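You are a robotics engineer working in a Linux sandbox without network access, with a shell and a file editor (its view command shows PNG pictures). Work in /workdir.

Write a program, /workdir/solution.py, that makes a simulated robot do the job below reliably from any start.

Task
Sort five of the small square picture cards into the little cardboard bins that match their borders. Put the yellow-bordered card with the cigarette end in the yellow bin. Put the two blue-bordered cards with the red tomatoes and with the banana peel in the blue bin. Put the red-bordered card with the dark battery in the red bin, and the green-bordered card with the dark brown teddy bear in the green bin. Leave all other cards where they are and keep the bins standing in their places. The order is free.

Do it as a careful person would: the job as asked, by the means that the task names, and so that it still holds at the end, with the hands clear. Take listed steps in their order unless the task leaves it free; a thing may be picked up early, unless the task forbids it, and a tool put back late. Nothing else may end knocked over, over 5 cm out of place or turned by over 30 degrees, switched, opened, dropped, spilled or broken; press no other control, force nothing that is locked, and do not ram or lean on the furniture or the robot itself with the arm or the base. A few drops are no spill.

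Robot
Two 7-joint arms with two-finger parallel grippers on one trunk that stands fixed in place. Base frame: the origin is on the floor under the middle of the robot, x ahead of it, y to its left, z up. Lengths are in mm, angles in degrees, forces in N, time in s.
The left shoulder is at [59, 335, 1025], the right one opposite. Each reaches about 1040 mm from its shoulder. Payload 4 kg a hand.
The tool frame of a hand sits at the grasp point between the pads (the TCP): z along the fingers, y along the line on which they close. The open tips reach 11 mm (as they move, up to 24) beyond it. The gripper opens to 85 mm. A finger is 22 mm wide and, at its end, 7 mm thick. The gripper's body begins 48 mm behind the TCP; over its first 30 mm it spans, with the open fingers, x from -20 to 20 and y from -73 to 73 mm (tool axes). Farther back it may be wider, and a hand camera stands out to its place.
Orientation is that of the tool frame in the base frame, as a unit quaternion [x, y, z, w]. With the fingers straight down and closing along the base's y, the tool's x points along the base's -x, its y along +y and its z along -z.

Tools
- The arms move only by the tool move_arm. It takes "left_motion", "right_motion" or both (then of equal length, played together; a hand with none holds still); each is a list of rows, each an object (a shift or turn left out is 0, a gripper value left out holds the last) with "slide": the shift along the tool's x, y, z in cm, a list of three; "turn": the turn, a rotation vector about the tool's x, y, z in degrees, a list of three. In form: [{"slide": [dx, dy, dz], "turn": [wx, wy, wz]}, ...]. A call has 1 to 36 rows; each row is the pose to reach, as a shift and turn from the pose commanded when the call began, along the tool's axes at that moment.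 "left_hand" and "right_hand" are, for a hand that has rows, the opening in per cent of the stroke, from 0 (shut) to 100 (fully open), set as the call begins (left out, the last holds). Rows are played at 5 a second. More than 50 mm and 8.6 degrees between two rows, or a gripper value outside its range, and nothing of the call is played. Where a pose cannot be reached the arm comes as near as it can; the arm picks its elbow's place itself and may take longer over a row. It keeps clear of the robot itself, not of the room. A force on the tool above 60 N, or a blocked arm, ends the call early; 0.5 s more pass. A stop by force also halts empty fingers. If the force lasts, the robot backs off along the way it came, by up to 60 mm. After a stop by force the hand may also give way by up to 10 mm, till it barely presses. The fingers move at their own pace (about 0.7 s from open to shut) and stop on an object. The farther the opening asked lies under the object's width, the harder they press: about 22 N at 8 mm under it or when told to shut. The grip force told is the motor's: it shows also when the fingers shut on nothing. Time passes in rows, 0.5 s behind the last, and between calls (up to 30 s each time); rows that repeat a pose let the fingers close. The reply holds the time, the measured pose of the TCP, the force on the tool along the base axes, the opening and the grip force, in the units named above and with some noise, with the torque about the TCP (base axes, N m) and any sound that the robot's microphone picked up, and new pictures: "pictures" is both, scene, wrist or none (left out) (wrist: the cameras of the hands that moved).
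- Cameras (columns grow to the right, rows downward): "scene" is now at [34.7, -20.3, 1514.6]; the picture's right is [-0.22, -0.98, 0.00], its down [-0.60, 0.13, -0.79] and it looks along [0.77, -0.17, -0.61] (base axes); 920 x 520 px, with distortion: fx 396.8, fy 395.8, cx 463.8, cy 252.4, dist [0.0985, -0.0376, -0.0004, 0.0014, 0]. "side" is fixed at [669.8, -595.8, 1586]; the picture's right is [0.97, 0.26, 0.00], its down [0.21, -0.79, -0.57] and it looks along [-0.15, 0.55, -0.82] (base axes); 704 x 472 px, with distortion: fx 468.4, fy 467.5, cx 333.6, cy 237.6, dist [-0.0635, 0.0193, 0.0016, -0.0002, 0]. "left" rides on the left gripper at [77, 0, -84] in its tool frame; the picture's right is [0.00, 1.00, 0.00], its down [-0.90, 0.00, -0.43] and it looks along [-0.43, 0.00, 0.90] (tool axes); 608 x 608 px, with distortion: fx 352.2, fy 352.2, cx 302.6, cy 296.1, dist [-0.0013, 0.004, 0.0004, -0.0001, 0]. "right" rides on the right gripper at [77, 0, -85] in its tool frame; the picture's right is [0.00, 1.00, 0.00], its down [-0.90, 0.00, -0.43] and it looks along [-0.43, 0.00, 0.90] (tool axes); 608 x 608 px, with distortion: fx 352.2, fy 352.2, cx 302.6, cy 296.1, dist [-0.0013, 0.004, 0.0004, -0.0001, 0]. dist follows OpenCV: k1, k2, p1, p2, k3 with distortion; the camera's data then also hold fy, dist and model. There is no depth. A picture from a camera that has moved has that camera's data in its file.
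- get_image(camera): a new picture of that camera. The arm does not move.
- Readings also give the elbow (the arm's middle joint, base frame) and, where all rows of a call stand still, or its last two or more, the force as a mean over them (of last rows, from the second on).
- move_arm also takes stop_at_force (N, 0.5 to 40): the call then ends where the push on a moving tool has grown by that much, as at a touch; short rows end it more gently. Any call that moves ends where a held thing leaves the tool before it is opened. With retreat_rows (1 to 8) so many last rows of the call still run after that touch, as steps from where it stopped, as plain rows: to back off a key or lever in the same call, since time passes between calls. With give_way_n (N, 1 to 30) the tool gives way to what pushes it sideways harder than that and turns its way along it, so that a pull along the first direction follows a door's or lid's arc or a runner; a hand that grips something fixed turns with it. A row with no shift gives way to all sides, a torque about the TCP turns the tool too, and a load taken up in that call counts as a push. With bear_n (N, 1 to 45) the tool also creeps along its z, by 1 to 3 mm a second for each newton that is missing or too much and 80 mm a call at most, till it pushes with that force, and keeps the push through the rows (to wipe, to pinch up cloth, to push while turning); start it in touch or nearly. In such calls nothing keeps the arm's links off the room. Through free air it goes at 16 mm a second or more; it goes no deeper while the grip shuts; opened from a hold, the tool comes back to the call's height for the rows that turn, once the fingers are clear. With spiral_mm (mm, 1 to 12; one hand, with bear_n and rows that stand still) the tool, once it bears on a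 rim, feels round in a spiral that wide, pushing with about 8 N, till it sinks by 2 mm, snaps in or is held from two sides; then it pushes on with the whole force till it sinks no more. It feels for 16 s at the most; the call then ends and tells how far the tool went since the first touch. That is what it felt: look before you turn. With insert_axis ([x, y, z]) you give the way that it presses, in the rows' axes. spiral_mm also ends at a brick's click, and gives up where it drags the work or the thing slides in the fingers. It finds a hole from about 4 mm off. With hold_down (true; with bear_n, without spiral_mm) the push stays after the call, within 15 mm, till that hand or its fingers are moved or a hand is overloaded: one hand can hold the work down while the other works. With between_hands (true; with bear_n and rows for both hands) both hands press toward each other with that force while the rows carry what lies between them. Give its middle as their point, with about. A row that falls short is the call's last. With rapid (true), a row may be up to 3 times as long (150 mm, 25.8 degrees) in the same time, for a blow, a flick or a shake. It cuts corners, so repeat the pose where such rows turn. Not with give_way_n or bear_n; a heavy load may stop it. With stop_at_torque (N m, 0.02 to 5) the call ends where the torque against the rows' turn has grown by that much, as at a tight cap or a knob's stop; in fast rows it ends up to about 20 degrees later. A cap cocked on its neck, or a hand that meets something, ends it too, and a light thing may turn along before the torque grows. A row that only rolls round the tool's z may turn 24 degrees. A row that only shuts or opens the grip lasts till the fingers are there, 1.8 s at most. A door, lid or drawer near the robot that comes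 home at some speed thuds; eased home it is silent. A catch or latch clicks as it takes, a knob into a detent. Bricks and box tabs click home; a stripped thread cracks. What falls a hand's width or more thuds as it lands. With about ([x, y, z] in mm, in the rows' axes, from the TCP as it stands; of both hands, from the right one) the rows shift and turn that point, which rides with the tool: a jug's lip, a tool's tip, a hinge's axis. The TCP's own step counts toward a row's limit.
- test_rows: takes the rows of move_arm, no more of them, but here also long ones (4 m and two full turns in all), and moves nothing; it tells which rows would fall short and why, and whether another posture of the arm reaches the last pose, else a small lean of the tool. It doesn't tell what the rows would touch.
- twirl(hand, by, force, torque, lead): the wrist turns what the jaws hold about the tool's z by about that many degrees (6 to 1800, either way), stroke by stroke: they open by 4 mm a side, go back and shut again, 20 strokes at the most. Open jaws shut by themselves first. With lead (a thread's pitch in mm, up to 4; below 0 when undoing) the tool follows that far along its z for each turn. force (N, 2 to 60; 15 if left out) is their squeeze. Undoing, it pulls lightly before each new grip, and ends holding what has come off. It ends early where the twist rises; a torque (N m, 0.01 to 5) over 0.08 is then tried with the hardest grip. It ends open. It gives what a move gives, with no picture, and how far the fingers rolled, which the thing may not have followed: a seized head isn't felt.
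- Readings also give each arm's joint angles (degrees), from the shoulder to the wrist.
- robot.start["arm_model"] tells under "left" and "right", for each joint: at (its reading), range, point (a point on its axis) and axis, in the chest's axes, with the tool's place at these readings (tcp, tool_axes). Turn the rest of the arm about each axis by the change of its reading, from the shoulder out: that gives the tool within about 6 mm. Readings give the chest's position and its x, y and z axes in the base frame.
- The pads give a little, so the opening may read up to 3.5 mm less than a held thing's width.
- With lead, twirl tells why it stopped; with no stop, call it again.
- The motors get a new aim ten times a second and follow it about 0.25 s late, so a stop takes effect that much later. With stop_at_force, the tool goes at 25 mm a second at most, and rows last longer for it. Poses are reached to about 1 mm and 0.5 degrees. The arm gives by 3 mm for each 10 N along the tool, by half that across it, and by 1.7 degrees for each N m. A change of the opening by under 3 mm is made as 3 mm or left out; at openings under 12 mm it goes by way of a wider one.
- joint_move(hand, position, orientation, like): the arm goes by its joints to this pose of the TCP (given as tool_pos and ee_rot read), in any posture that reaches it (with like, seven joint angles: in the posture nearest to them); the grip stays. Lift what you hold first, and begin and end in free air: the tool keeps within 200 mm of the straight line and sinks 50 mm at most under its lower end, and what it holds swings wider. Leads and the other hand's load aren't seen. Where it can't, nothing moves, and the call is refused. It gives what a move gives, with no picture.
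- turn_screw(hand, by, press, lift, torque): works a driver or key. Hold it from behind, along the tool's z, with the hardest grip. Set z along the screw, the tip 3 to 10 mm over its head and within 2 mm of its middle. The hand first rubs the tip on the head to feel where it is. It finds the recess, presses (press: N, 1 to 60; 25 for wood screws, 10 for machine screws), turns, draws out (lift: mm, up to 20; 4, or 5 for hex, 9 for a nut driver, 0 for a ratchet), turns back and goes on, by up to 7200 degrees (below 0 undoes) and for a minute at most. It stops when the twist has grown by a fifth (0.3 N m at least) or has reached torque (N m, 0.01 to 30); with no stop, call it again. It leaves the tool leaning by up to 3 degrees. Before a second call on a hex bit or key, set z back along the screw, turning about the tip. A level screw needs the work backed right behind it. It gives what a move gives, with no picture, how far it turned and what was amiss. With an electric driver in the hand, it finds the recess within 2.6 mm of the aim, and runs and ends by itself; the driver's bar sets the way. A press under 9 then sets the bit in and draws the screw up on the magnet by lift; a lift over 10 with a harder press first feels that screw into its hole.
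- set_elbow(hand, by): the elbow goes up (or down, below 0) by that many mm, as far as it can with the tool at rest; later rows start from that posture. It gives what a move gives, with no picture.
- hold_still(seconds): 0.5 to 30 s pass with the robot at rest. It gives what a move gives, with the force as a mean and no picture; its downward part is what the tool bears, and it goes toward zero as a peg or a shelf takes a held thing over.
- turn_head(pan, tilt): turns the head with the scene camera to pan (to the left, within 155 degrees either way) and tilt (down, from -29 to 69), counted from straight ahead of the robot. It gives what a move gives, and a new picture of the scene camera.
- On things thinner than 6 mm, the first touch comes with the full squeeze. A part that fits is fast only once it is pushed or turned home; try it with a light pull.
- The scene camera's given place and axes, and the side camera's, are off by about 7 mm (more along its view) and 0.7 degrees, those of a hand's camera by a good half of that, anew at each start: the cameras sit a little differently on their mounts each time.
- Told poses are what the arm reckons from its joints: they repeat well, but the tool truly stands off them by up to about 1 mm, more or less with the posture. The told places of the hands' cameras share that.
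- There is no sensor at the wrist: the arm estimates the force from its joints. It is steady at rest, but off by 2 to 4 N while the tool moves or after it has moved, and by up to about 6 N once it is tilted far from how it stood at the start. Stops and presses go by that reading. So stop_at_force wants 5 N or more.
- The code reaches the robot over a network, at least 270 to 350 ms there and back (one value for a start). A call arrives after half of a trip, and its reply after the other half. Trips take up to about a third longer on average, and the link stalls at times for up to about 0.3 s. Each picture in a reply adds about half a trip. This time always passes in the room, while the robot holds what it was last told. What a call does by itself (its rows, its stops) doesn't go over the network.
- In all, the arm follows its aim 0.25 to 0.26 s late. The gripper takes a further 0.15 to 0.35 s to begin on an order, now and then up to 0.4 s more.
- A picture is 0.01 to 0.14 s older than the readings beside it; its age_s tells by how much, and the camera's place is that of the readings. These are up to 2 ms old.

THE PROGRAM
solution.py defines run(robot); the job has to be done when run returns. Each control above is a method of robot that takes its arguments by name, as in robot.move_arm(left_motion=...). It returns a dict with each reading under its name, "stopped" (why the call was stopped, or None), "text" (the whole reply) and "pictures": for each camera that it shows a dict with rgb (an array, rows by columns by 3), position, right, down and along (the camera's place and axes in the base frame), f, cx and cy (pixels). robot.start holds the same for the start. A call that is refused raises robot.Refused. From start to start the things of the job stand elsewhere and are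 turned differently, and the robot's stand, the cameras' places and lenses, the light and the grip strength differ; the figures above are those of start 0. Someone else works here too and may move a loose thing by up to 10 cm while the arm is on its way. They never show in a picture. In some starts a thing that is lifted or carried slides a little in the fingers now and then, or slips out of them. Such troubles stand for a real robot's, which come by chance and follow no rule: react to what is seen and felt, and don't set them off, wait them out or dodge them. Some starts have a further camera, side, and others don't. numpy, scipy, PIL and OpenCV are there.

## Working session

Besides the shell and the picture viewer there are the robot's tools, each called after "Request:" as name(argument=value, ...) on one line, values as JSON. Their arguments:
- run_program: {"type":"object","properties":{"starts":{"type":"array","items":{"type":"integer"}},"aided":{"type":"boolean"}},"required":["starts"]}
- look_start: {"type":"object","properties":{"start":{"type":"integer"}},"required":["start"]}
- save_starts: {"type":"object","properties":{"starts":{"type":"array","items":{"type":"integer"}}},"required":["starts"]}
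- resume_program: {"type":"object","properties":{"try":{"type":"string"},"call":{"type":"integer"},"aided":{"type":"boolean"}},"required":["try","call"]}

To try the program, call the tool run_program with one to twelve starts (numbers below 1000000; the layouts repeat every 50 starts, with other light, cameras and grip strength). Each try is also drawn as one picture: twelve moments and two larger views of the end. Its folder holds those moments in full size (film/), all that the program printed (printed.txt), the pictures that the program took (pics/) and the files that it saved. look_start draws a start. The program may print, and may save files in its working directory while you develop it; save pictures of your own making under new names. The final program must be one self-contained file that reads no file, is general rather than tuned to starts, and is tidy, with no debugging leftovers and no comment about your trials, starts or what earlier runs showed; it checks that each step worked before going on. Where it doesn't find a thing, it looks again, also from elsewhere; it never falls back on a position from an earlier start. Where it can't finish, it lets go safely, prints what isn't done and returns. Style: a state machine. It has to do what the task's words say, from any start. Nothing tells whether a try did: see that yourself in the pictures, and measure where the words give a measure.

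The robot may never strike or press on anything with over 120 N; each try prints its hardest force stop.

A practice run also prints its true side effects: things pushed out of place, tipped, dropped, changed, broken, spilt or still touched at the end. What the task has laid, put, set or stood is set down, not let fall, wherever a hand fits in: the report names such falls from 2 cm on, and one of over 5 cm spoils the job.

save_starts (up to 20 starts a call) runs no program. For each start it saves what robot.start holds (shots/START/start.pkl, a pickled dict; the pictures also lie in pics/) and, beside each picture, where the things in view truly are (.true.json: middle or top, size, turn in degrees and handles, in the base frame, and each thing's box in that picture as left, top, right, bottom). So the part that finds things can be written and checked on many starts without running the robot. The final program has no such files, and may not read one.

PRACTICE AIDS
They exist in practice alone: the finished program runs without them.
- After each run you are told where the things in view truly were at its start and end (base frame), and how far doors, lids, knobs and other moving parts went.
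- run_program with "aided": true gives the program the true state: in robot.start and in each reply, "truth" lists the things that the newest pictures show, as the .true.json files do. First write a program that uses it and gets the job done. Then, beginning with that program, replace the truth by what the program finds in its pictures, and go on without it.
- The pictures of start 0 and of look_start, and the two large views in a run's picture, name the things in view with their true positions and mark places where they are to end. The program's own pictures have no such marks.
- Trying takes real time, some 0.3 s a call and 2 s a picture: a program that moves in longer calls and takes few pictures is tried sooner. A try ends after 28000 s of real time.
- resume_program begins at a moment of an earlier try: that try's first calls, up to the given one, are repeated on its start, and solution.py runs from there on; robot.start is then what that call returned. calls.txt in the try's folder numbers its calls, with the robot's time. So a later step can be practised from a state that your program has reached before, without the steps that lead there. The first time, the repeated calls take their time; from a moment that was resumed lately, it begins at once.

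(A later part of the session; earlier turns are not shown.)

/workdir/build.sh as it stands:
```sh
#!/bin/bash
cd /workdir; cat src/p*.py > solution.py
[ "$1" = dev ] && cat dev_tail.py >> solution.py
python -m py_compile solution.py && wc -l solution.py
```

```bash
cd /workdir && cat src/p5_plan.py
```

```text
APPROACH_OPENING = 39
GRIP_OPENING = 25
RELEASE_OPENING = 35
GRASP_LEANS = (-30, -20, -10, 0, 10, 13, 16, 20, 25, 30, 35, 40, 45, 50, 55, 60)  # near upright, the tips may ride up
GRASP_SHIFTS = np.array([(along, across) for along in (0, -4, 4, -8, 8) for across in (0, -2, 2)])
ALIGN_HEIGHT = 14.0
BIN_FLOOR = 1.5
CORNERS = np.array([(1, 1), (1, -1), (-1, -1), (-1, 1)], float)
WALL_MARGINS = np.array([6.0, 4.5, 3.2, 2.0])
WALL_MARGIN_COSTS = np.array([0.0, 1.0, 3.0, 8.0])


def gaps_to_bin(points, place, top, inside=False):
    """How far points (..., 3) are from a bin's walls, which they should be outside of (or inside); below 0 if not."""
    normals, distances = place.walls()
    outward = (points[..., :2] - place.xy) @ normals.T - distances
    beside = -outward.max(axis=-1) if inside else (outward - (BIN_BULGE, BIN_BULGE, 0, 0)).max(axis=-1) - 1
    return np.maximum(beside, points[..., 2] - top)


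def lies_in(xy, place):
    return bool(gaps_to_bin(at_height(xy, 0.0), place, BIN_HEIGHT, inside=True) > 0)


def near(before, after, symmetry):
    """Whether two places of a thing differ so little that a plan for the one can be bent to the other."""
    return np.linalg.norm(after.xy - before.xy) < 7 and abs(wrapped(after.yaw - before.yaw, symmetry)) < np.radians(7)


def gaps_to_card(points, card, top):
    beside = np.abs(turned(points[..., :2] - card.xy, -card.yaw)).max(axis=-1) - CARD_HALF
    return np.maximum(beside, 5 * (points[..., 2] - top))


@dataclass
class Hold:
    """How a card sits in the fingers: its middle and its axes in the tool frame."""
    middle: np.ndarray
    axes: np.ndarray

    def corners(self):
        return self.middle + CARD_HALF * CORNERS @ self.axes[:, :2].T


@dataclass
class Grasp:
    arm: Arm
    pose: Pose
    key: tuple
    card_in_view: bool
    cost: float


class Releases:
    """The ways in which a hand can go down into a bin, each as deep as the fingers stay clear of the walls."""

    def __init__(self, arm, place, table):
        self.arm, self.place, self.table = arm, place, table
        self.normals, distances = place.walls()
        self.spots = turned([(x, y) for x in np.arange(-12, 12.1, 1.5) for y in np.arange(-24, 24.1, 3)], place.yaw)
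        self.room = distances - (self.spots @ self.normals.T)[:, None] - WALL_MARGINS[:, None]
        self.tips = np.array([0, 0, tip_reach(2 * CARD_HALF)])
        self.turns = list(self.orientations())
        self.axes = np.array([tool_axes(yaw, lean) for yaw, lean in self.turns]).reshape(-1, 3, 3)
        self.heights = np.array([self.lowest(axes) for axes in self.axes]).reshape((-1,) + self.room.shape[:2])
        bearing = arm.bearing(place.xy)
        self.turn_costs = np.array([abs(yaw - bearing) + 3 * np.linalg.norm(lean) for yaw, lean in self.turns])

    def orientations(self):
        """Yaws round the bin's own, each with the least leans that reach it."""
        bearing = self.arm.bearing(self.place.xy)
        middle = at_height(self.place.xy, self.table + 10)
        leans = set()
        for way in bearing + np.radians(np.arange(-60, 61, 12)):
            for degrees in np.arange(0, 56, 1.5):
                axes = tool_axes(0.0, np.radians(degrees) * heading(way))
                if self.arm.slack(middle - axes @ self.tips, axes) > 4:
                    near = [degrees + more for more in (-1.5, 0, 1.5, 4) if degrees + more >= 0]
                    leans.update(tuple(np.radians(each) * heading(way)) for each in near)
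                    break
        for skew in np.radians([0, -8, 8, -18, 18, -30, 30, -45, 45, -65, 65, 90]):
            for half_turn in (0, np.pi):
                swing = wrapped(self.place.yaw + skew + half_turn - bearing)
                if abs(swing) < MOST_SWING:
                    yield from ((bearing + swing, np.array(lean)) for lean in sorted(leans))

    def lowest(self, axes):
        """The least height of the tips over the table, for each spot and margin; infinite where out of reach."""
        points = (gripper_points(RELEASE_OPENING) - self.tips) @ axes.T
        free = np.full(self.room.shape[:2], np.inf)
        for wall, normal in enumerate(self.normals):
            outward = points[:, :2] @ normal
            order = np.argsort(outward)
            lowest_beyond = np.append(np.minimum.accumulate(points[order[::-1], 2])[::-1], np.inf)
            free = np.minimum(free, lowest_beyond[np.searchsorted(outward[order], self.room[..., wall])])
        heights = np.maximum(BIN_HEIGHT + WALL_MARGINS / 2 - free, 2 * CARD_THICKNESS + 2 - points[:, 2].min())
        tips = at_height(np.repeat((self.place.xy + self.spots)[:, None], len(WALL_MARGINS), 1), self.table + heights)
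        return np.where(self.arm.slack(tips - axes @ self.tips, axes) > 4, heights, np.inf)

    def best(self, hold):
        """The cost and the pose of the best way to let go of a card held like that; the pose is None if there's none."""
        if not self.turns:
            return np.inf, None
        corners = (hold.corners() - self.tips) @ self.axes.transpose(0, 2, 1)
        needed = (corners[..., :2] @ self.normals.T).max(axis=1)
        fits = (needed[:, None, None] < self.room).all(axis=-1)
        heights = np.maximum(self.heights, (2 * CARD_THICKNESS + 2 - corners[..., 2].min(axis=1))[:, None, None])
        falls = heights + corners[..., 2].mean(axis=1)[:, None, None] - BIN_FLOOR - CARD_THICKNESS / 2
        costs = 0.4 * falls + 1.5 * np.maximum(falls - 15, 0) + WALL_MARGIN_COSTS + self.turn_costs[:, None, None]
        costs = np.where(fits & (falls < 42), costs + 0.02 * np.linalg.norm(self.spots, axis=1)[:, None], np.inf)
        turn, spot, margin = np.unravel_index(costs.argmin(), costs.shape)
        if np.isinf(costs.min()):
            return np.inf, None
        tips = at_height(self.place.xy + self.spots[spot], self.table + heights[turn, spot, margin])
        return costs.min(), Pose(tips - self.axes[turn] @ self.tips, *self.turns[turn])


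def hold_from(pose, xy, table):
    """The hold that fingers closing at this pose get on a card lying at xy."""
    middle = (at_height(xy, table + CARD_THICKNESS / 2) - pose.point) @ pose.axes * (1, 0, 1)
    normal, across = UP @ pose.axes, np.array([0.0, -1.0, 0.0])
    return Hold(middle, np.column_stack([np.cross(across, normal), across, normal]))


def measure_hold(view, hold, name):
    """The hold as a view in the tool frame shows it: the card may have slid along the pads, or tilted."""
    def detail(image):
        unshaded = image / (cv2.GaussianBlur(image.mean(axis=-1), (0, 0), 2.5)[..., None] + 0.01)
        return unshaded - cv2.GaussianBlur(unshaded, (0, 0), 4)

    faces = [detail(np.rot90(sketch(name, 0.5)[0], quarter).copy()) for quarter in range(4)]
    best, result = 0.7, hold
    for tilt in np.radians(np.arange(-60, 61, 6)):
        axes = hold.axes @ Rotation.from_rotvec([0, tilt, 0]).as_matrix()
        for slide in np.arange(-14, 14.1, 0.5):
            middle = hold.middle + slide * axes[:, 0]
            seen = detail(view.sample(view.project(middle + at_height(FACE, CARD_THICKNESS / 2) @ axes.T)))
            score = max(correlation(seen, face) for face in faces) - 0.15 * abs(tilt)
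            if score > best:
                best, result = score, Hold(middle, axes)
    return result


def clearance(points, others, bins, table):
    """How far each set of points (..., n, 3) keeps from the bins, and how far from the other cards."""
    middle, far = points.reshape(-1, 3).mean(axis=0)[:2], np.full(points.shape[:-1], 99.0)
    to_bins = [gaps_to_bin(points, place, table + BIN_HEIGHT) for place in bins if np.linalg.norm(place.xy - middle) < 200]
    to_cards = [gaps_to_card(points, card, table + CARD_THICKNESS) for card in others if np.linalg.norm(card.xy - middle) < 120]
    return np.min(to_bins + [far], axis=(0, -1)), np.min(to_cards + [far], axis=(0, -1))


def tightness(gap):
    """The cost of passing something by no more than this gap."""
    return 0.4 * np.maximum(0.0, 8 - gap) ** 2


def card_corners(card, z):
    return at_height(card.xy + turned(CARD_HALF * CORNERS, card.yaw), z)


def grasps(arm, card, others, bins, table):
    """The poses at which this hand stands on the table with a finger on each side of the card.

    The hand leans only about the line on which it closes, so that both tips stay on the table."""
    bearing = arm.bearing(card.xy)
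    corners = card_corners(card, table)
    for yaw, degrees in product(arm.square_yaws(card.xy, card.yaw), GRASP_LEANS):
        pose = Pose(np.zeros(3), yaw, np.radians(degrees) * heading(yaw))
        pinch = pose.axes @ (-11 * degrees / (abs(degrees) + 7), 0, tip_reach(2 * CARD_HALF))
        hand = pose.to_base(gripper_points(APPROACH_OPENING))
        hand = hand[hand[:, 2] < hand[:, 2].min() + BIN_HEIGHT + 12]
        points = at_height(card.xy - pinch[:2] + turned(GRASP_SHIFTS, yaw), table - hand[:, 2].min())
        sights = np.linspace(corners, (points + pose.axes @ arm.mount + ALIGN_HEIGHT * UP)[:, None], 30, axis=1)
        in_view = clearance(sights.reshape(len(points), -1, 3), [], bins, table)[0] > 0
        to_bins, to_cards = clearance(points[:, None] + hand, others, bins, table)
        costs = (tightness(np.minimum(to_bins, to_cards)) + 0.003 * degrees ** 2 + 3 * (degrees == 0) + abs(yaw - bearing)
                 + 0.06 * GRASP_SHIFTS[:, 0] ** 2 + np.abs(GRASP_SHIFTS[:, 1]) + 4 * ~in_view)
        for k in np.flatnonzero((arm.slack(points, pose.axes) > 8) & (to_bins > 2) & (to_cards > 0)):
            key = (arm.side, round(np.degrees(yaw) / 30), degrees, int(GRASP_SHIFTS[k, 0]))
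            yield Grasp(arm, pose.shifted(points[k]), key, in_view[k], costs[k])


def plan_grasp(arms, card, goal, failed, others, bins, table):
    """The grasp that serves best both to pick the card up and to lay it in the goal bin, or None."""
    options = [grasp for arm in arms for grasp in grasps(arm, card, others, bins, table)]
    for grasp in options:
        grasp.cost += sum(3 * (key[:2] == grasp.key[:2]) + 3 * (key[:3] == grasp.key[:3]) for key in failed)
    releases, release_costs = {}, {}
    best, best_cost = None, 150.0
    for grasp in sorted(options, key=lambda option: option.cost):
        if grasp.cost >= best_cost:
            break
        side, _, degrees, along = grasp.key
        if side not in releases:
            releases[side] = Releases(grasp.arm, goal, table)
        if (side, degrees, along) not in release_costs:
            release_costs[side, degrees, along] = releases[side].best(hold_from(grasp.pose, card.xy, table))[0]
        cost = grasp.cost + release_costs[side, degrees, along]
        if cost < best_cost:
            best, best_cost = grasp, cost
    return best


@dataclass
class Drag:
    arm: Arm
    pose: Pose
    stroke: np.ndarray


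def rests(arm, card, z):
    """The poses at which shut fingers rest on a card's face on the level z, the plainest first."""
    bearing = arm.bearing(card.xy)
    spots = at_height(card.xy + turned(8 * np.vstack([(0, 0), CORNERS]), card.yaw), z)
    for spot, swing, way in product(spots, np.radians([0, -20, 20, -45, 45, -80, 80]), np.radians([0, -25, 25, -50, 50])):
        for lean in np.radians(np.arange(0, 56)):
            pose = Pose(np.zeros(3), bearing + swing, lean * heading(bearing + way))
            tips = pose.to_base(gripper_parts(0).reshape(-1, 3))
            pose = pose.shifted(spot - tips[tips[:, 2] < tips[:, 2].min() + 0.1].mean(axis=0))
            if arm.slack(pose.point, pose.axes) > 6:
                yield pose
                break


def plan_tip(arms, card, place, rim):
    """The touch that tips a card from a bin's rim into it, or None."""
    spine = turned((0, 1), place.yaw)
    inward = place.xy + np.clip((card.xy - place.xy) @ spine, -22, 22) * spine - card.xy
    overhang = replace(card, xy=card.xy + inward * 18 / max(np.linalg.norm(inward), 18))
    return next((Drag(arm, pose, np.zeros(3)) for arm in arms for pose in rests(arm, overhang, rim)), None)


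def plan_drag(arms, card, others, bins, table):
    """The drag along the table after which a hemmed-in card is easiest to grasp, or None."""
    def rest_cost(arm, pose, strokes):
        hands = np.array([arm.within_reach(pose.shifted(stroke)).to_base(gripper_points(0)) for stroke in strokes])
        gap = clearance(hands, [], bins, table)[0].min()
        return tightness(gap) + 3 * np.linalg.norm(pose.lean) if gap > 1 else np.inf

    starts = [(arm, pose) for arm in arms for pose in rests(arm, card, table + CARD_THICKNESS)]
    starts = sorted(starts, key=lambda start: rest_cost(*start, np.zeros((1, 3))))[:5]
    best, best_cost = None, np.inf
    for way, length in product(np.radians(np.arange(0, 360, 20)), (25, 45, 70)):
        strokes = at_height(np.linspace((0, 0), length * heading(way), 6), 0.0)
        gaps = np.minimum(*clearance(card_corners(card, table) + strokes[:, None], others, bins, table))
        if gaps.min() < min(gaps[0] - 0.5, 3):
            continue
        after = replace(card, xy=card.xy + strokes[-1, :2])
        ease = min((grasp.cost for arm in arms for grasp in grasps(arm, after, others, bins, table)), default=np.inf)
        for arm, pose in starts:
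            cost = ease + 0.1 * length + rest_cost(arm, pose, strokes)
            if cost < best_cost:
                best, best_cost = Drag(arm, pose, strokes[-1]), cost
    return best


def route(start, end, others, bins, x_range):
    """Poses that lead from start to end round the rims and cards rather than over them, in case the card slips.

    A rim near the table's front is the worst, since a card can bounce off it to the floor."""
    ring = np.array([heading(angle) for angle in np.radians(np.arange(0, 360, 30))]) * (68, 88)
    nodes = np.concatenate([place.xy + turned(ring, place.yaw) for place in bins])
    nodes[:, 0] = np.clip(nodes[:, 0], *x_range)
    nodes = np.vstack([start.point[:2], end.point[:2], nodes])
    lengths = np.linalg.norm(nodes[:, None] - nodes, axis=-1)
    tracks = at_height(np.linspace(nodes[:, None], nodes[None], 60), 0.0)
    hazard = np.zeros(tracks.shape[:-1])
    for place in bins:
        gaps = gaps_to_bin(tracks, place, BIN_HEIGHT)
        hazard += 12 * np.clip(1 - (np.abs(gaps) if lies_in(end.point[:2], place) else gaps) / 26, 0, 1) ** 2
    hazard *= 1 + 4 * np.clip(1 - (tracks[..., 0] - x_range[0]) / 50, 0, 1)
    hazard += sum((gaps_to_card(tracks, card, CARD_THICKNESS) < CARD_HALF) for card in others)
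    towards = dijkstra(lengths * (1 + hazard.mean(axis=0)) + 30, indices=1, return_predecessors=True)[1]
    path = [0]
    while path[-1] != 1:
        path.append(towards[path[-1]])
    gone = np.cumsum(lengths[path[:-1], path[1:]] + 1)
    poses = [start.toward(end, share) for share in gone / gone[-1]]
    return [Pose(at_height(xy, pose.point[2]), pose.yaw, pose.lean) for xy, pose in zip(nodes[path[1:]], poses)]
```

```bash
cd /workdir && cat src/p2_calib.py src/p3_bins.py src/p4_arm.py
```

```text
def tip_reach(opening):
    """How far the finger tips stand beyond the TCP at this opening; the fingers swing on an arc."""
    return np.sqrt(57.5 ** 2 - (opening / 2 - 5.7) ** 2) - 33.2


def pad_edges(opening):
    """The edges of both pads that the hand's camera sees: their ends (n, 2, 3) in the tool frame."""
    edges = np.array([[(11, 7.2, -4), (11, 7.2, -35)], [(11, 1.2, -4), (11, 1.2, -35)],
                      [(11, 1.8, -37.2), (11, 6.6, -37.2)], [(10.5, 0.5, -0.7), (10.5, 6.6, -0.7)],
                      [(8, 0, 0), (-8, 0, 0)], [(-11, 0, -4), (-11, 0, -35)]])
    edges = edges + (0, opening / 2, tip_reach(opening))
    return np.concatenate([edges, edges * (1, -1, 1)])


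def camera_mount(view, rgbs, told_mount, opening):
    """The hand camera's true place in the tool frame: the one that lays the pads' edges on those in the pictures.

    The view has the tool's axes, and the camera at its origin."""
    edges = pad_edges(opening)
    points = edges[:, :1] + np.linspace(0, 1, 8)[:, None] * (edges[:, 1:] - edges[:, :1])
    run = np.diff(view.project(edges - told_mount), axis=1)[:, 0]
    normals = turned(run / np.linalg.norm(run, axis=1, keepdims=True), np.pi / 2)
    grey = np.log(np.mean(rgbs, axis=(0, 3)) + 20)
    mount = told_mount
    for step, count, blur in ((1.0, 14, 2.5), (0.2, 8, 1.0)):
        down, across = np.gradient(cv2.GaussianBlur(grey, (0, 0), blur))
        ticks = step * np.arange(-count, count + 1)
        trials = mount + np.stack(np.meshgrid(ticks, ticks, ticks), axis=-1).reshape(-1, 3)
        score = np.zeros(len(trials))
        for edge, normal in zip(points, normals):
            slope = (across * normal[0] + down * normal[1]).astype(np.float32)
            score += np.sqrt(np.abs(view.sample(view.project(edge - trials[:, None]), slope).mean(axis=1)))
        mount = trials[np.argmax(score)]
    return mount


def levels(pairs):
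    """The three levels on which the two views of each pair agree best, the best first."""
    def agreement(z, step):
        total = 0.0
        for pair in pairs:
            ground = at_height(np.mean([view.position[:2] for view in pair], axis=0) + square_grid(270, step), z)
            pixels = [view.project(ground) for view in pair]
            shared = np.logical_and(*[view.sample(at, view.clear) for view, at in zip(pair, pixels)])
            greys = [view.sample(at).mean(axis=-1) for view, at in zip(pair, pixels)]
            details = [np.tanh((cv2.blur(grey, (3, 3)) - cv2.blur(grey, (9, 9))) / 6)[shared] for grey in greys]
            total += correlation(*details) if shared.mean() > 0.1 else 0.0
        return total

    scores = {z: agreement(z, 4.0) for z in np.arange(550.0, 950.0, 8.0)}
    for _ in range(3):
        rough = max(scores, key=scores.get)
        yield max(rough + np.arange(-8.0, 8.1, 1.0), key=lambda z: agreement(z, 1.5))
        scores = {z: score for z, score in scores.items() if abs(z - rough) > 25}


@lru_cache(maxsize=None)
def gripper_parts(opening):
    """The hand as tapered boxes (n, 2, 2, 2, 3) in the tool frame: pads, finger links, palm, body and camera."""
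    gap, tip = opening / 2, tip_reach(opening)
    finger = [[(-11, 11, gap, gap + 7.5, tip), (-11, 11, gap, gap + 7.5, tip - 37.5)],
              [(-7.5, 7.5, gap + 7.5, gap + 14, tip - 6.5), (-7.5, 7.5, gap + 7.5, gap + 14.5, tip - 40)],
              [(-7.5, 7.5, gap + 7.5, gap + 14.5, tip - 40), (-7.5, 7.5, gap + 7.5, gap + 27, tip - 45)],
              [(-13, 13, gap + 3, gap + 12, tip - 39), (-15, 15, gap, gap + 12, tip - 58)],
              [(-17, 17, gap, gap + 12, tip - 58), (-20, 20, 7, 20, -80)],
              [(-13, 13, gap + 21, gap + 31, tip - 45), (-16, 16, gap / 2 + 35, gap / 2 + 58, tip - 94)]]
    mirrored = [[(x0, x1, -y1, -y0, z) for x0, x1, y0, y1, z in part] for part in finger]
    body = [[(-16, 16, -20, 20, -48), (-20, 20, -45, 45, -100)],
            [(-38, 38, -38, 38, -100), (-40, 92, -46, 46, -135)],
            [(-56, -32, -20, 20, -80), (-56, -32, -20, 20, -120)],
            [(62, 100, -16, 16, -76), (62, 112, -16, 16, -115)]]
    return np.array([[[[(x, y, z) for x in (x0, x1)] for y in (y0, y1)] for x0, x1, y0, y1, z in part]
                     for part in finger + mirrored + body], float)


def box_edges(box, spacing):
    """Points along the twelve edges of a box given by its corners (2, 2, 2, 3)."""
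    ends = np.concatenate([np.moveaxis(box, axis, 2).reshape(4, 2, 3) for axis in range(3)])
    points = [np.linspace(a, b, int(np.linalg.norm(b - a) / spacing) + 2) for a, b in ends]
    return np.unique(np.concatenate(points).round(2), axis=0)


@lru_cache(maxsize=None)
def gripper_points(opening):
    """Points on the hand's edges in the tool frame, closest together near the finger tips."""
    return np.concatenate([box_edges(part, 4 if part[..., 2].max() > -30 else 12) for part in gripper_parts(opening)])


BIN_HEIGHT = 50.0
BIN_HALF_LENGTH = 45.2
BIN_HALF_WIDTHS = (27.6, 18.4)
BIN_BULGE = 3.3


def rim_outline():
    """Points on the inner edge of a bin's rim with their outward normals; the bin narrows toward its +y."""
    wide, narrow = BIN_HALF_WIDTHS
    t = np.linspace(-0.92, 0.92, 16)
    side = np.column_stack([(wide + narrow - (wide - narrow) * t) / 2 + BIN_BULGE * (1 - t * t), BIN_HALF_LENGTH * t])
    outward = turned(np.gradient(side, axis=0), -np.pi / 2)
    across = np.linspace(-0.8, 0.8, 8)
    points = [side, side * (-1, 1), at_height(narrow * across[:, None], BIN_HALF_LENGTH),
              at_height(wide * across[:, None], -BIN_HALF_LENGTH)]
    normals = np.concatenate([outward, outward * (-1, 1), np.tile((0, 1), (8, 1)), np.tile((0, -1), (8, 1))])
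    return np.concatenate(points), normals / np.linalg.norm(normals, axis=1, keepdims=True)


RIM, RIM_NORMALS = rim_outline()


@dataclass
class Bin:
    xy: np.ndarray
    yaw: float

    def walls(self):
        """The four walls as outward normals (4, 2) and distances from the bin's middle."""
        wide, narrow = BIN_HALF_WIDTHS
        slant = np.arctan2(wide - narrow, 2 * BIN_HALF_LENGTH)
        normals = [(np.cos(slant), np.sin(slant)), (-np.cos(slant), np.sin(slant)), (0, 1), (0, -1)]
        side = (wide + narrow) / 2 * np.cos(slant)
        return turned(normals, self.yaw), np.array([side, side, BIN_HALF_LENGTH, BIN_HALF_LENGTH])


def lining(rgb, colour):
    """Where pixels have the deep colour of that bin's inside."""
    r, g, b = np.moveaxis(rgb, -1, 0)
    if colour == "yellow":
        return (r > 40) & (g > 0.45 * r) & (g < 1.1 * r) & (b < 0.45 * r)
    if colour == "red":
        return (r > 35) & (g < 0.4 * r) & (b < 0.45 * r)
    if colour == "green":
        return (g > 20) & (r < 0.85 * g) & (b < 0.7 * g)
    return (b > 15) & (r < 0.7 * b) & (g < 0.58 * b)


def rim_edge(view, place, z, colour):
    """For each point of the rim: how far outward of it the lining ends, whether it does, and whether it's in view."""
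    offsets = np.arange(-8, 5.1, 0.5)
    across = RIM[:, None] + offsets[:, None] * RIM_NORMALS[:, None]
    pixels = view.project(at_height(place.xy + turned(across, place.yaw), z))
    rgb = view.sample(pixels)
    pale = np.sqrt(rgb.min(axis=-1) + 10)
    rise = pale[:, 10:] - pale[:, 6:-4]
    step, points = rise.argmax(axis=1), np.arange(len(RIM))
    visible = view.sample(pixels, view.clear)[:, 8:20].all(axis=1)
    found = visible & (rise[points, step] > 0.9) & lining(rgb[points, step + 2], colour)
    return offsets[step + 8], found, visible


def rim_agreement(view, place, z, colour):
    """The share of the rim that is in view, and the share of that which lies where place says."""
    shift, found, visible = rim_edge(view, place, z, colour)
    return visible.mean(), (found & (np.abs(shift) < 2.6)).sum() / max(visible.sum(), 1)


def fit_rim(view, place, z, colour):
    """The bin's place moved so that its rim lies on the edge seen."""
    for tolerance in (2.0, 1.0, 1.0):
        shift, found, _ = rim_edge(view, place, z, colour)
        leverage = RIM[:, 0] * RIM_NORMALS[:, 1] - RIM[:, 1] * RIM_NORMALS[:, 0]
        slopes = np.column_stack([turned(RIM_NORMALS, place.yaw), leverage])
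        weighted = slopes.T * found / (1 + (shift / tolerance) ** 2)
        change = np.linalg.solve(weighted @ slopes + np.diag([0.3, 0.3, 100]), weighted @ shift)
        place = Bin(place.xy + change[:2], place.yaw + change[2])
    return place


def search_rim(view, centre, z, colour):
    """The place within 40 mm of centre at which most of the rim has lining inside it and a pale line on it."""
    step, reach = 1.5, 27
    ground = centre + square_grid(70.5 * step, step)
    pixels = view.project(at_height(ground, z))
    rgb = view.sample(pixels)
    pale, inside = np.sqrt(rgb.min(axis=-1) + 10), lining(rgb, colour) * view.sample(pixels, view.clear)

    @lru_cache(maxsize=None)
    def edges(dx, dy):
        behind = np.roll([pale, inside], (dy, dx), axis=(1, 2))
        return behind[1] * np.clip((pale - behind[0]) / 3, 0, 1)

    best, place = -1.0, None
    for yaw in np.radians(np.arange(0, 360, 4)):
        cells = np.round(turned(RIM, yaw) / step).astype(int) + len(ground) // 2
        inward = np.round(2 * turned(RIM_NORMALS, yaw)).astype(int)
        votes = sum(edges(*way)[y - reach:y + reach + 1, x - reach:x + reach + 1]
                    for (x, y), way in zip(cells.tolist(), inward.tolist()))
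        if votes.max() > best:
            row, column = np.unravel_index(votes.argmax(), votes.shape)
            best, place = votes.max(), Bin(centre + step * (np.array([column, row]) - reach), yaw)
    return place


def find_bin(view, z, colour):
    """The bin of that colour with its rim on the level z, if most of it is in view."""
    patch = (lining(cv2.blur(view.rgb, (3, 3)), colour) * view.clear).astype(np.uint8)
    patch = cv2.morphologyEx(patch, cv2.MORPH_OPEN, np.ones((3, 3), np.uint8))
    outlines = cv2.findContours(patch, cv2.RETR_EXTERNAL, cv2.CHAIN_APPROX_SIMPLE)[0]
    best, result = 0.0, None
    for outline in sorted(outlines, key=cv2.contourArea)[-3:]:
        shape = cv2.moments(view.cast(cv2.convexHull(outline), z).astype(np.float32))
        if not 1200 < shape["m00"] < 12000:
            continue
        centre = np.array([shape["m10"], shape["m01"]]) / shape["m00"]
        place = fit_rim(view, search_rim(view, centre, z, colour), z, colour)
        visible, agreeing = rim_agreement(view, place, z, colour)
        if agreeing > 0.8 and visible * agreeing > max(best, 0.62):
            best, result = visible * agreeing, place
    return result


ROW_SECONDS = 0.2
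ROW_DEGREES = 7.0
MOST_ROWS = 36
TOUCH_FORCE = 6.0
MOST_SWING = np.radians(130)
EASY_POSTURE = [0, 20, 0, 78, 0, 82, 0]


def tool_axes(yaw, lean):
    """The tool's axes as columns: fingers down, camera side toward yaw, then fingers swung toward lean (radians)."""
    c, s = np.cos(yaw), np.sin(yaw)
    return Rotation.from_rotvec([lean[1], -lean[0], 0]).as_matrix() @ np.array([[c, s, 0], [s, -c, 0], [0, 0, -1]])


def heading(yaw):
    return np.array([np.cos(yaw), np.sin(yaw)])


def wrapped(angle, period=2 * np.pi):
    return (angle + period / 2) % period - period / 2


class Pose:
    """A pose of the TCP."""

    def __init__(self, point, yaw, lean):
        self.point, self.yaw, self.lean = np.asarray(point, float), yaw, np.asarray(lean, float)
        self.axes = tool_axes(yaw, self.lean)

    def shifted(self, by):
        return Pose(self.point + by, self.yaw, self.lean)

    def toward(self, other, share):
        return Pose(self.point + share * (other.point - self.point), self.yaw + share * (other.yaw - self.yaw),
                    self.lean + share * (other.lean - self.lean))

    def following(self, before, after):
        """The pose shifted and turned along with a thing whose place has changed from before to after."""
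        turn = wrapped(after.yaw - before.yaw, np.pi / 2)
        point = at_height(after.xy + turned(self.point[:2] - before.xy, turn), self.point[2])
        return Pose(point, self.yaw + turn, turned(self.lean, turn))

    def to_base(self, points):
        return self.point + points @ self.axes.T

    def turn_to(self, other):
        """The rotation vector to the other pose, in degrees about this one's axes."""
        return Rotation.from_matrix(self.axes.T @ other.axes).as_rotvec(degrees=True)


class Interrupted(Exception):
    """A move through free air didn't get to its end."""


class Arm:
    """One arm with its hand and its camera."""

    def __init__(self, robot, side):
        self.robot, self.side, self.reply = robot, side, robot.start
        self.sign = 1 if side == "left" else -1
        model = robot.start["arm_model"][side]
        joints = np.array(model["point"])
        chest = np.array(robot.start["chest axes"])
        self.shoulder = robot.start["chest position"] + np.append(joints[0, :2], joints[1, 2]) @ chest
        self.span = np.linalg.norm(joints[3] - joints[1]) + np.linalg.norm(joints[5] - joints[3])
        self.hand_length = np.linalg.norm(model["tcp"] - joints[5])
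        self.mount = (robot.start["pictures"][side]["position"] - self.pose.point) @ self.pose.axes
        self.parking = Pose(self.shoulder + (420, self.sign * 170, 50), 0.0, (0.0, 0.0))
        self.aim = self.pose

    @property
    def pose(self):
        axes = Rotation.from_quat(self.reply[f"{self.side}_ee_rot"]).as_matrix()
        sideways = np.linalg.norm(axes[:2, 2])
        lean = axes[:2, 2] * np.arctan2(sideways, -axes[2, 2]) / max(sideways, 1e-9)
        twist = tool_axes(0.0, lean).T @ axes
        middle = -0.3 * self.sign  # the wrist's range is centred a little toward the robot's middle
        yaw = middle + wrapped(np.arctan2(-twist[1, 0], twist[0, 0]) - middle)
        return Pose(self.reply[f"{self.side}_tool_pos"], yaw, lean)

    @property
    def opening(self):
        return self.reply[f"{self.side}_opening"]

    @property
    def holds_something(self):
        return self.opening > 2 * CARD_HALF - 3 and self.reply[f"{self.side}_grip_force"] > 2.5

    def bearing(self, point):
        return np.arctan2(point[1] - self.shoulder[1], point[0] - self.shoulder[0])

    def square_yaws(self, point, yaw):
        """The yaws square to this one that the hand can take at the point, the easiest first."""
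        bearing = self.bearing(point)
        swings = sorted(wrapped(yaw - bearing + np.arange(4) * np.pi / 2), key=abs)
        return [bearing + swing for swing in swings if abs(swing) < MOST_SWING]

    def slack(self, points, axes):
        """How many mm of the arm's length are left over with the TCP at these points."""
        return self.span - np.linalg.norm(points - self.hand_length * axes[:, 2] - self.shoulder, axis=-1)

    def within_reach(self, pose):
        """The pose, leant outward as far as the arm's length demands."""
        outward = np.radians(0.2) * heading(self.bearing(pose.point))
        while self.slack(pose.point, pose.axes) < 3 and np.linalg.norm(pose.lean) < np.radians(65):
            pose = Pose(pose.point, pose.yaw, pose.lean + outward)
        return pose

    def viewpoint(self, target, height):
        """A pose that has the camera so high over the target, and as straight above it as the arm can."""
        bearing = self.bearing(target)
        for lean in np.radians(np.arange(14, 56, 2)):
            pose = Pose(np.zeros(3), bearing, lean * heading(bearing))
            slant = np.tan(max(0.0, lean - np.radians(18)))
            pose = pose.shifted(target + height * np.append(-slant * heading(bearing), 1) - pose.axes @ self.mount)
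            if self.slack(pose.point, pose.axes) > 10:
                break
        return pose

    def send(self, poses, opening=None, look=False, **options):
        """One call that plays these poses; tells whether it was stopped."""
        start = self.aim
        rows = [{"slide": ((pose.point - start.point) @ start.axes / 10).tolist(), "turn": start.turn_to(pose).tolist()}
                for pose in poses]
        options[f"{self.side}_motion"] = rows
        if opening is not None:
            options[f"{self.side}_hand"] = min(100.0, opening / 0.85)
        if look:
            options["pictures"] = "wrist"
        self.reply = self.robot.move_arm(**options)
        arrived = np.linalg.norm(self.pose.point - poses[-1].point) < 5 and np.linalg.norm(self.pose.turn_to(poses[-1])) < 2
        self.aim = self.pose.toward(poses[-1], 0.5 if arrived and not self.reply["stopped"] else 0.0)
        return self.reply["stopped"]

    def steps(self, goals, speed):
        """A pose for each row of the way through the goals, easing into and out of each leg."""
        poses, start = [], self.aim
        for goal in map(self.within_reach, goals):
            rows = max(np.linalg.norm(goal.point - start.point) / (speed * ROW_SECONDS),
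                       np.degrees(abs(goal.yaw - start.yaw) + np.linalg.norm(goal.lean - start.lean)) / ROW_DEGREES)
            shares = np.cumsum([0.5] + [1.0] * int(rows) + [0.5])
            poses += [self.within_reach(start.toward(goal, share / shares[-1])) for share in shares]
            start = goal
        return poses

    def move(self, *goals, speed=200.0, opening=None, look=False):
        """Through free air; gives the view from the last goal if asked to look."""
        poses = self.steps(goals, speed)
        for first in range(0, len(poses), MOST_ROWS):
            stopped = self.send(poses[first:first + MOST_ROWS], opening, look and first + MOST_ROWS >= len(poses))
            if stopped:
                raise Interrupted(stopped)
            opening = None
        if np.linalg.norm(self.pose.point - poses[-1].point) > 12:
            raise Interrupted(f"the {self.side} hand fell short of its goal")
        return self.view() if look else None

    def feel(self, *goals, speed, look=False):
        """Moves until the hand touches something; tells whether it did."""
        poses = self.steps(goals, speed)[:MOST_ROWS]
        return bool(self.send(poses, look=look, stop_at_force=TOUCH_FORCE))

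    def set_fingers(self, opening):
        self.send([self.aim] * 5, opening)

    def park(self):
        self.move(self.parking)

    def unwind(self):
        """Parks by the joints where it can, in a posture that leaves each of them room both ways."""
        with suppress(self.robot.Refused):
            self.reply = self.robot.joint_move(hand=self.side, position=self.parking.point.tolist(), like=EASY_POSTURE,
                                               orientation=Rotation.from_matrix(self.parking.axes).as_quat().tolist())
            self.aim = self.pose
        self.park()

    def calibrate(self, views):
        """Finds the camera's true place from these views, the last of them just taken, and corrects them."""
        lens, told = views[-1].in_frame(views[-1].position, self.pose.axes), self.mount
        self.mount = camera_mount(lens, [view.rgb for view in views], told, self.opening)
        for view in views:
            view.position = view.position + (lens.axes @ (self.mount - told)) @ view.axes

    def view(self):
        """The hand camera's newest picture, with what the hand hides marked."""
        pose = self.pose
        view = View(self.reply["pictures"][self.side], pose.to_base(self.mount))
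        for part in gripper_parts(round(self.opening)):
            if part[..., 2].max() > -60:
                view.cover(pose.to_base(part))
        return view
```

```bash
cd /workdir && cat dev_tail.py exp_drop.py exp_flip.py crop.py rec.py summ.py ed.py drops.py; ls runs
```

```text
import pickle, time, traceback
_run = run
def run(robot):
    L = open('log.txt', 'w'); REC = []; TR = {}
    TN={'tomato':'tomato card','banana peel':'banana peel card','cigarette end':'cigarette end card','battery':'battery card','teddy bear':'teddy card','yellow':'yellow other-waste bin','blue':'blue kitchen waste bin','red':'red hazardous waste bin','green':'green recycling bin'}
    def log(*a): print(*a, file=L); L.flush()
    r1 = lambda v: np.round(np.asarray(v, float), 1).tolist()
    def note(rep, args):
        tr = rep.get('truth') or []
        if isinstance(tr, dict): tr = tr['things']
        for t in tr:
            o = TR.get(t['name'])
            if o and (t['name'] in TN.values() or np.linalg.norm(np.subtract(o['centre'], t['centre'])) > 4) and (np.linalg.norm(np.subtract(o['centre'], t['centre'])) > 1.8 or abs(o.get('tilt', 0) - t.get('tilt', 0)) > 3): log('      TRUTH', t['name'], o['centre'], '->', t['centre'], t.get('yaw'), t.get('tilt'))
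            TR[t['name']] = t
        q = {k: v for k, v in rep.items() if k != 'pictures'}
        q['pictures'] = {c: {k: v for k, v in p.items() if k != 'rgb'} for c, p in (rep.get('pictures') or {}).items()}
        q['args'] = args; q['TR'] = dict(TR); q['state'] = G.get('STATE'); REC.append(q)
    G = globals(); note(robot.start, None)
    _send = Arm.send
    def send(self, poses, opening=None, look=False, **o):
        r = _send(self, poses, opening, look, **o); s = self.side; rep = self.reply; g = poses[-1]
        note(rep, dict(side=s, goal=(g.point, g.yaw, g.lean), mount=self.mount))
        log(f'   #{len(REC)-1} t{rep["t"]} {s[0]} n{len(poses)}', r1(g.point), 'yaw', round(np.degrees(g.yaw)), 'lean', r1(np.degrees(g.lean)), 'err', r1(self.pose.point - g.point), r1(np.linalg.norm(self.pose.turn_to(g))), 'op', self.opening, rep[s + '_grip_force'], 'F', r1(np.linalg.norm(rep[s + '_force'])), 'PIC' if look else '', (r or '')[:110])
        return r
    Arm.send = send
    _step = Job.step
    def step(self, state):
        G['STATE'] = (state.name, self.todo[0] if self.todo else None)
        log(state.name, self.todo[:1]); t = time.process_time(); n = _step(self, state); t = time.process_time() - t
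        if state.name == 'SURVEY': log('   table', self.table, 'missing', self.missing)
        if state.name in ('CHOOSE', 'APPROACH') and self.plan and n.name in ('APPROACH', 'ALIGN'): log('   plan', self.plan.key, r1(self.plan.cost), self.plan.card_in_view)
        if t > 1.5: log('   cpu', r1(t))
        return n
    Job.step = step
    def err(k, xy): return r1(xy - TR[TN[k]]['centre'][:2]) if TN[k] in TR else ''
    def wrap(name, f):
        o = G[name]
        def w(*a, **k):
            r = o(*a, **k); f(r, *a); return r
        G[name] = w
    wrap('find_cards', lambda r, *a: log('     cards', [(c.name[:3] + ('~' if getattr(c, 'face_down', 0) else ''), round(c.likeness, 2), err(c.name, c.xy) or r1(c.xy)) for c in r[:6] if c.likeness > .5]))
    wrap('find_backs', lambda r, *a: log('     backs', [(round(float(c.likeness), 2), r1(c.xy), round(np.degrees(c.yaw)), err(c.name, c.xy)) for c in r[:1]]))
    wrap('route', lambda r, *a: len(r) > 1 and log('     route', [r1(p.point[:2]) for p in r]))
    wrap('rim_agreement', lambda r, *a: G['STATE'][0] == 'CARRY' and log('     rim', np.round(r, 2)))
    wrap('find_bin', lambda r, v, z, c: r and log('     bin', c, r1(r.xy), round(np.degrees(r.yaw)), err(c, r.xy)))
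    wrap('measure_hold', lambda r, v, h, n, *a: log('     hold', r1(h.middle), r1(np.degrees(np.arctan2(h.axes[2, 0], h.axes[0, 0]))), '->', r and (r1(r.middle), r1(np.degrees(np.arctan2(r.axes[2, 0], r.axes[0, 0])))), round(getattr(G['measure_hold'], 'score', 0), 2)))
    try: _run(robot)
    except Exception: log(traceback.format_exc()); print(traceback.format_exc()[-600:])
    finally: pickle.dump(REC, open('rec.pkl', 'wb')); print('calls', len(REC) - 1, 't', REC[-1]['t'])

import collections
DR=collections.Counter(); _carry=Job.carry; RNG=np.random.default_rng(SEED)
def carry(self):
    if DR[self.name]>=2: return _carry(self)
    DR[self.name]+=1; arm=self.arm
    pose = Releases(arm, self.goal, self.table).best(self.hold)[1]
    others, bins, _ = self.surroundings()
    way = [arm.aim]+[self.raised(p) for p in route(arm.aim, self.raised(pose), others, bins, self.x_range)]
    g=RNG.uniform(-5,10); P=[way[-2].toward(way[-1],s) for s in np.linspace(0,1,200)]
    way[-1]=min(P,key=lambda p:abs(gaps_to_bin(p.to_base(self.hold.middle)*(1,1,0),self.goal,50)-g))
    arm.move(*way[1:],speed=160)
    return State.RELEASE
Job.carry=carry

FL=set(); _carry=Job.carry; _pg=plan_grasp; LEANS=GRASP_LEANS
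def plan_grasp(arms, card, goal, failed, others, bins, table):
    global GRASP_LEANS
    if card.name not in FL:
        GRASP_LEANS=(60,); o=[g for a in arms for g in grasps(a,card,others,bins,table)]; GRASP_LEANS=LEANS
        if o: return min(o,key=lambda g:g.cost)
        FL.add(card.name)
    return _pg(arms, card, goal, failed, others, bins, table)
def carry(self):
    if self.name in FL: return _carry(self)
    FL.add(self.name); arm=self.arm; yaw=arm.sign*np.pi/2
    def at(lean):
        q=Pose(np.zeros(3),yaw,np.radians(lean)*heading(yaw))
        pts=q.to_base(np.concatenate([gripper_points(35),self.hold.corners()]))
        return q.shifted(at_height(np.array([610,arm.sign*470])-q.to_base(self.hold.middle)[:2], self.table+8-pts[:,2].min()))
    arm.move(self.raised(at(20)).shifted(30*UP)); q=at(-46); arm.move(self.raised(q)); arm.feel(q,speed=25); self.forget_hold(); arm.set_fingers(45)
    return State.VERIFY
Job.carry=carry
from lib import *
from rec import rec
import sys
def getview(R,n):
    class F: start=R[0]
    q=R[n]; a=Arm(F,q['args']['side']); a.reply=q; a.mount=q['args']['mount']
    for p in q['pictures'].values(): p['rgb']=cv2.imread(p['file'])[...,::-1]
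    return a.view(),q
if __name__=='__main__':
  ims=[]
  for arg in sys.argv[3:]:
    run,ns=arg.split(':'); R=rec(run,False)
    for n in map(int,ns.split(',')):
        v,q=getview(R,n); c=v.project(np.array(q['TR'][TN[q['state'][1]]]['centre']))
        im=cv2.resize(cv2.getRectSubPix(v.rgb[...,::-1].astype(np.uint8),(190,190),tuple(map(float,c))),(380,380),interpolation=cv2.INTER_CUBIC)
        cv2.putText(im,f'{run[9:]} #{n}',(5,372),0,.7,(0,0,0),2); ims.append(im)
  mont(ims,int(sys.argv[1]),'v/a.png',int(sys.argv[2]))
import glob,pickle,cv2,numpy as np,sys
from mont import mont
def rec(run,rgb=True):
    d=glob.glob(f'runs/{run}')[0]; R=pickle.load(open(d+'/rec.pkl','rb'))
    fs=sorted([f for f in glob.glob(d+'/pics/*.png') if '/000_' not in f],key=lambda f:int(f.split('/')[-1].split('_')[0])); k=0
    for i,q in enumerate(R):
        q['n']=i
        for c,p in q['pictures'].items():
            if i==0: p['file']=f'{d}/pics/000_{c}.png'
            else: p['file']=fs[k]; k+=1
            if rgb: p['rgb']=cv2.imread(p['file'])[...,::-1]
    return R
if __name__=='__main__':
    ims=[]
    for a in sys.argv[3:]:
        run,ns=a.split(':'); R=rec(run,False)
        for n in ns.split(','):
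            im=cv2.imread(list(R[int(n)]['pictures'].values())[0]['file']); cv2.putText(im,f'{run} #{n}',(5,600),0,.8,(0,255,255),2); ims.append(im)
    mont(ims,int(sys.argv[1]),'v/a.png',int(sys.argv[2]))
import sys,re,glob
for pat in sys.argv[1:]:
  for d in sorted(glob.glob('runs/'+pat),key=lambda d:(d[:8],int(d.split('start')[1]))):
    out=[];last=None
    for l in open(d+'/log.txt'):
        m=re.match(r"([A-Z_]+) \[(?:'(.*)')?\]",l)
        if m and m[1] not in('CHOOSE','SURVEY'):
            if m[2]!=last: out.append('|'+(m[2] or '')[:3]+':'); last=m[2]
            out.append(m[1])
        if 'Traceback' in l: out.append('CRASH')
    s=' '.join(out).replace('APPROACH ALIGN GRASP LIFT CARRY LOWER RELEASE VERIFY','ok').replace('APPROACH ALIGN GRASP LIFT','pick').replace('CARRY LOWER RELEASE VERIFY','put')
    print(d[5:],s)
def edit(p,*pairs):
    s=open(p).read()
    for a,b in pairs:
        if isinstance(a,tuple):
            i=s.index(a[0]); j=s.index(a[1],i+1) if a[1] else len(s); s=s[:i]+b+s[j:]
        else:
            assert s.count(a)==1,a; s=s.replace(a,b)
    open(p,'w').write(s)
import sys,glob,pickle,numpy as np
TN={'tomato':'tomato card','banana peel':'banana peel card','cigarette end':'cigarette end card','battery':'battery card','teddy bear':'teddy card'}
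for pat in sys.argv[1:]:
  for d in sorted(glob.glob('runs/'+pat)):
    R=pickle.load(open(d+'/rec.pkl','rb')); out=[]
    for i,q in enumerate(R[:-3]):
        if i and q['state'][0]=='RELEASE' and q[q['args']['side']+'_tool_pos'][2]>825:
            j=next(k for k in range(i+1,len(R)) if R[k]['pictures']); t=R[j]['TR'][TN[q['state'][1]]]; u=R[i-1]['TR'][TN[q['state'][1]]]
            out.append(f"{q['state'][1][:3]}#{j}:z{t['centre'][2]-760:.0f},t{t['tilt']},d{np.linalg.norm(np.subtract(t['centre'],u['centre'])[:2]):.0f}")
    print(d[5:],' '.join(out))
003_start0
004_start0
004_start15
004_start16
004_start2
004_start24
004_start31
004_start5
004_start7
005_start0
006_start0
007_start1
007_start2
007_start3
007_start4
007_start5
007_start6
008_start0
008_start1
009_start3
009_start6
009_start7
009_start8
010_start0
010_start9
011_start10
011_start11
011_start12
011_start13
011_start14
011_start15
011_start22
011_start39
012_start16
012_start17
012_start18
012_start19
012_start20
012_start21
012_start23
012_start24
012_start25
012_start26
013_start19
013_start27
013_start28
013_start29
013_start30
013_start31
013_start32
013_start33
014_start34
014_start35
014_start36
014_start37
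014_start38
015_start84
015_start85
015_start86
015_start87
015_start88
```

```bash
cd /workdir && cat lib.py && ./build.sh && python crop.py 5 380 015_start87:26,91 014_start37:139 015_start84:62 015_start85:105 015_start86:22,58 015_start88:22 011_start15:63
```

```text
import glob
from data import *
from truth import *
for f in sorted(glob.glob('src/p*.py')): exec(compile(open(f).read(),f,'exec'))
TN={'tomato':'tomato card','banana peel':'banana peel card','cigarette end':'cigarette end card','battery':'battery card','teddy bear':'teddy card'}
BN={'yellow':'yellow other-waste bin','blue':'blue kitchen waste bin','red':'red hazardous waste bin','green':'green recycling bin'}
class Fake:
    def __init__(s,k): s.start=start(k)
1319 solution.py
```

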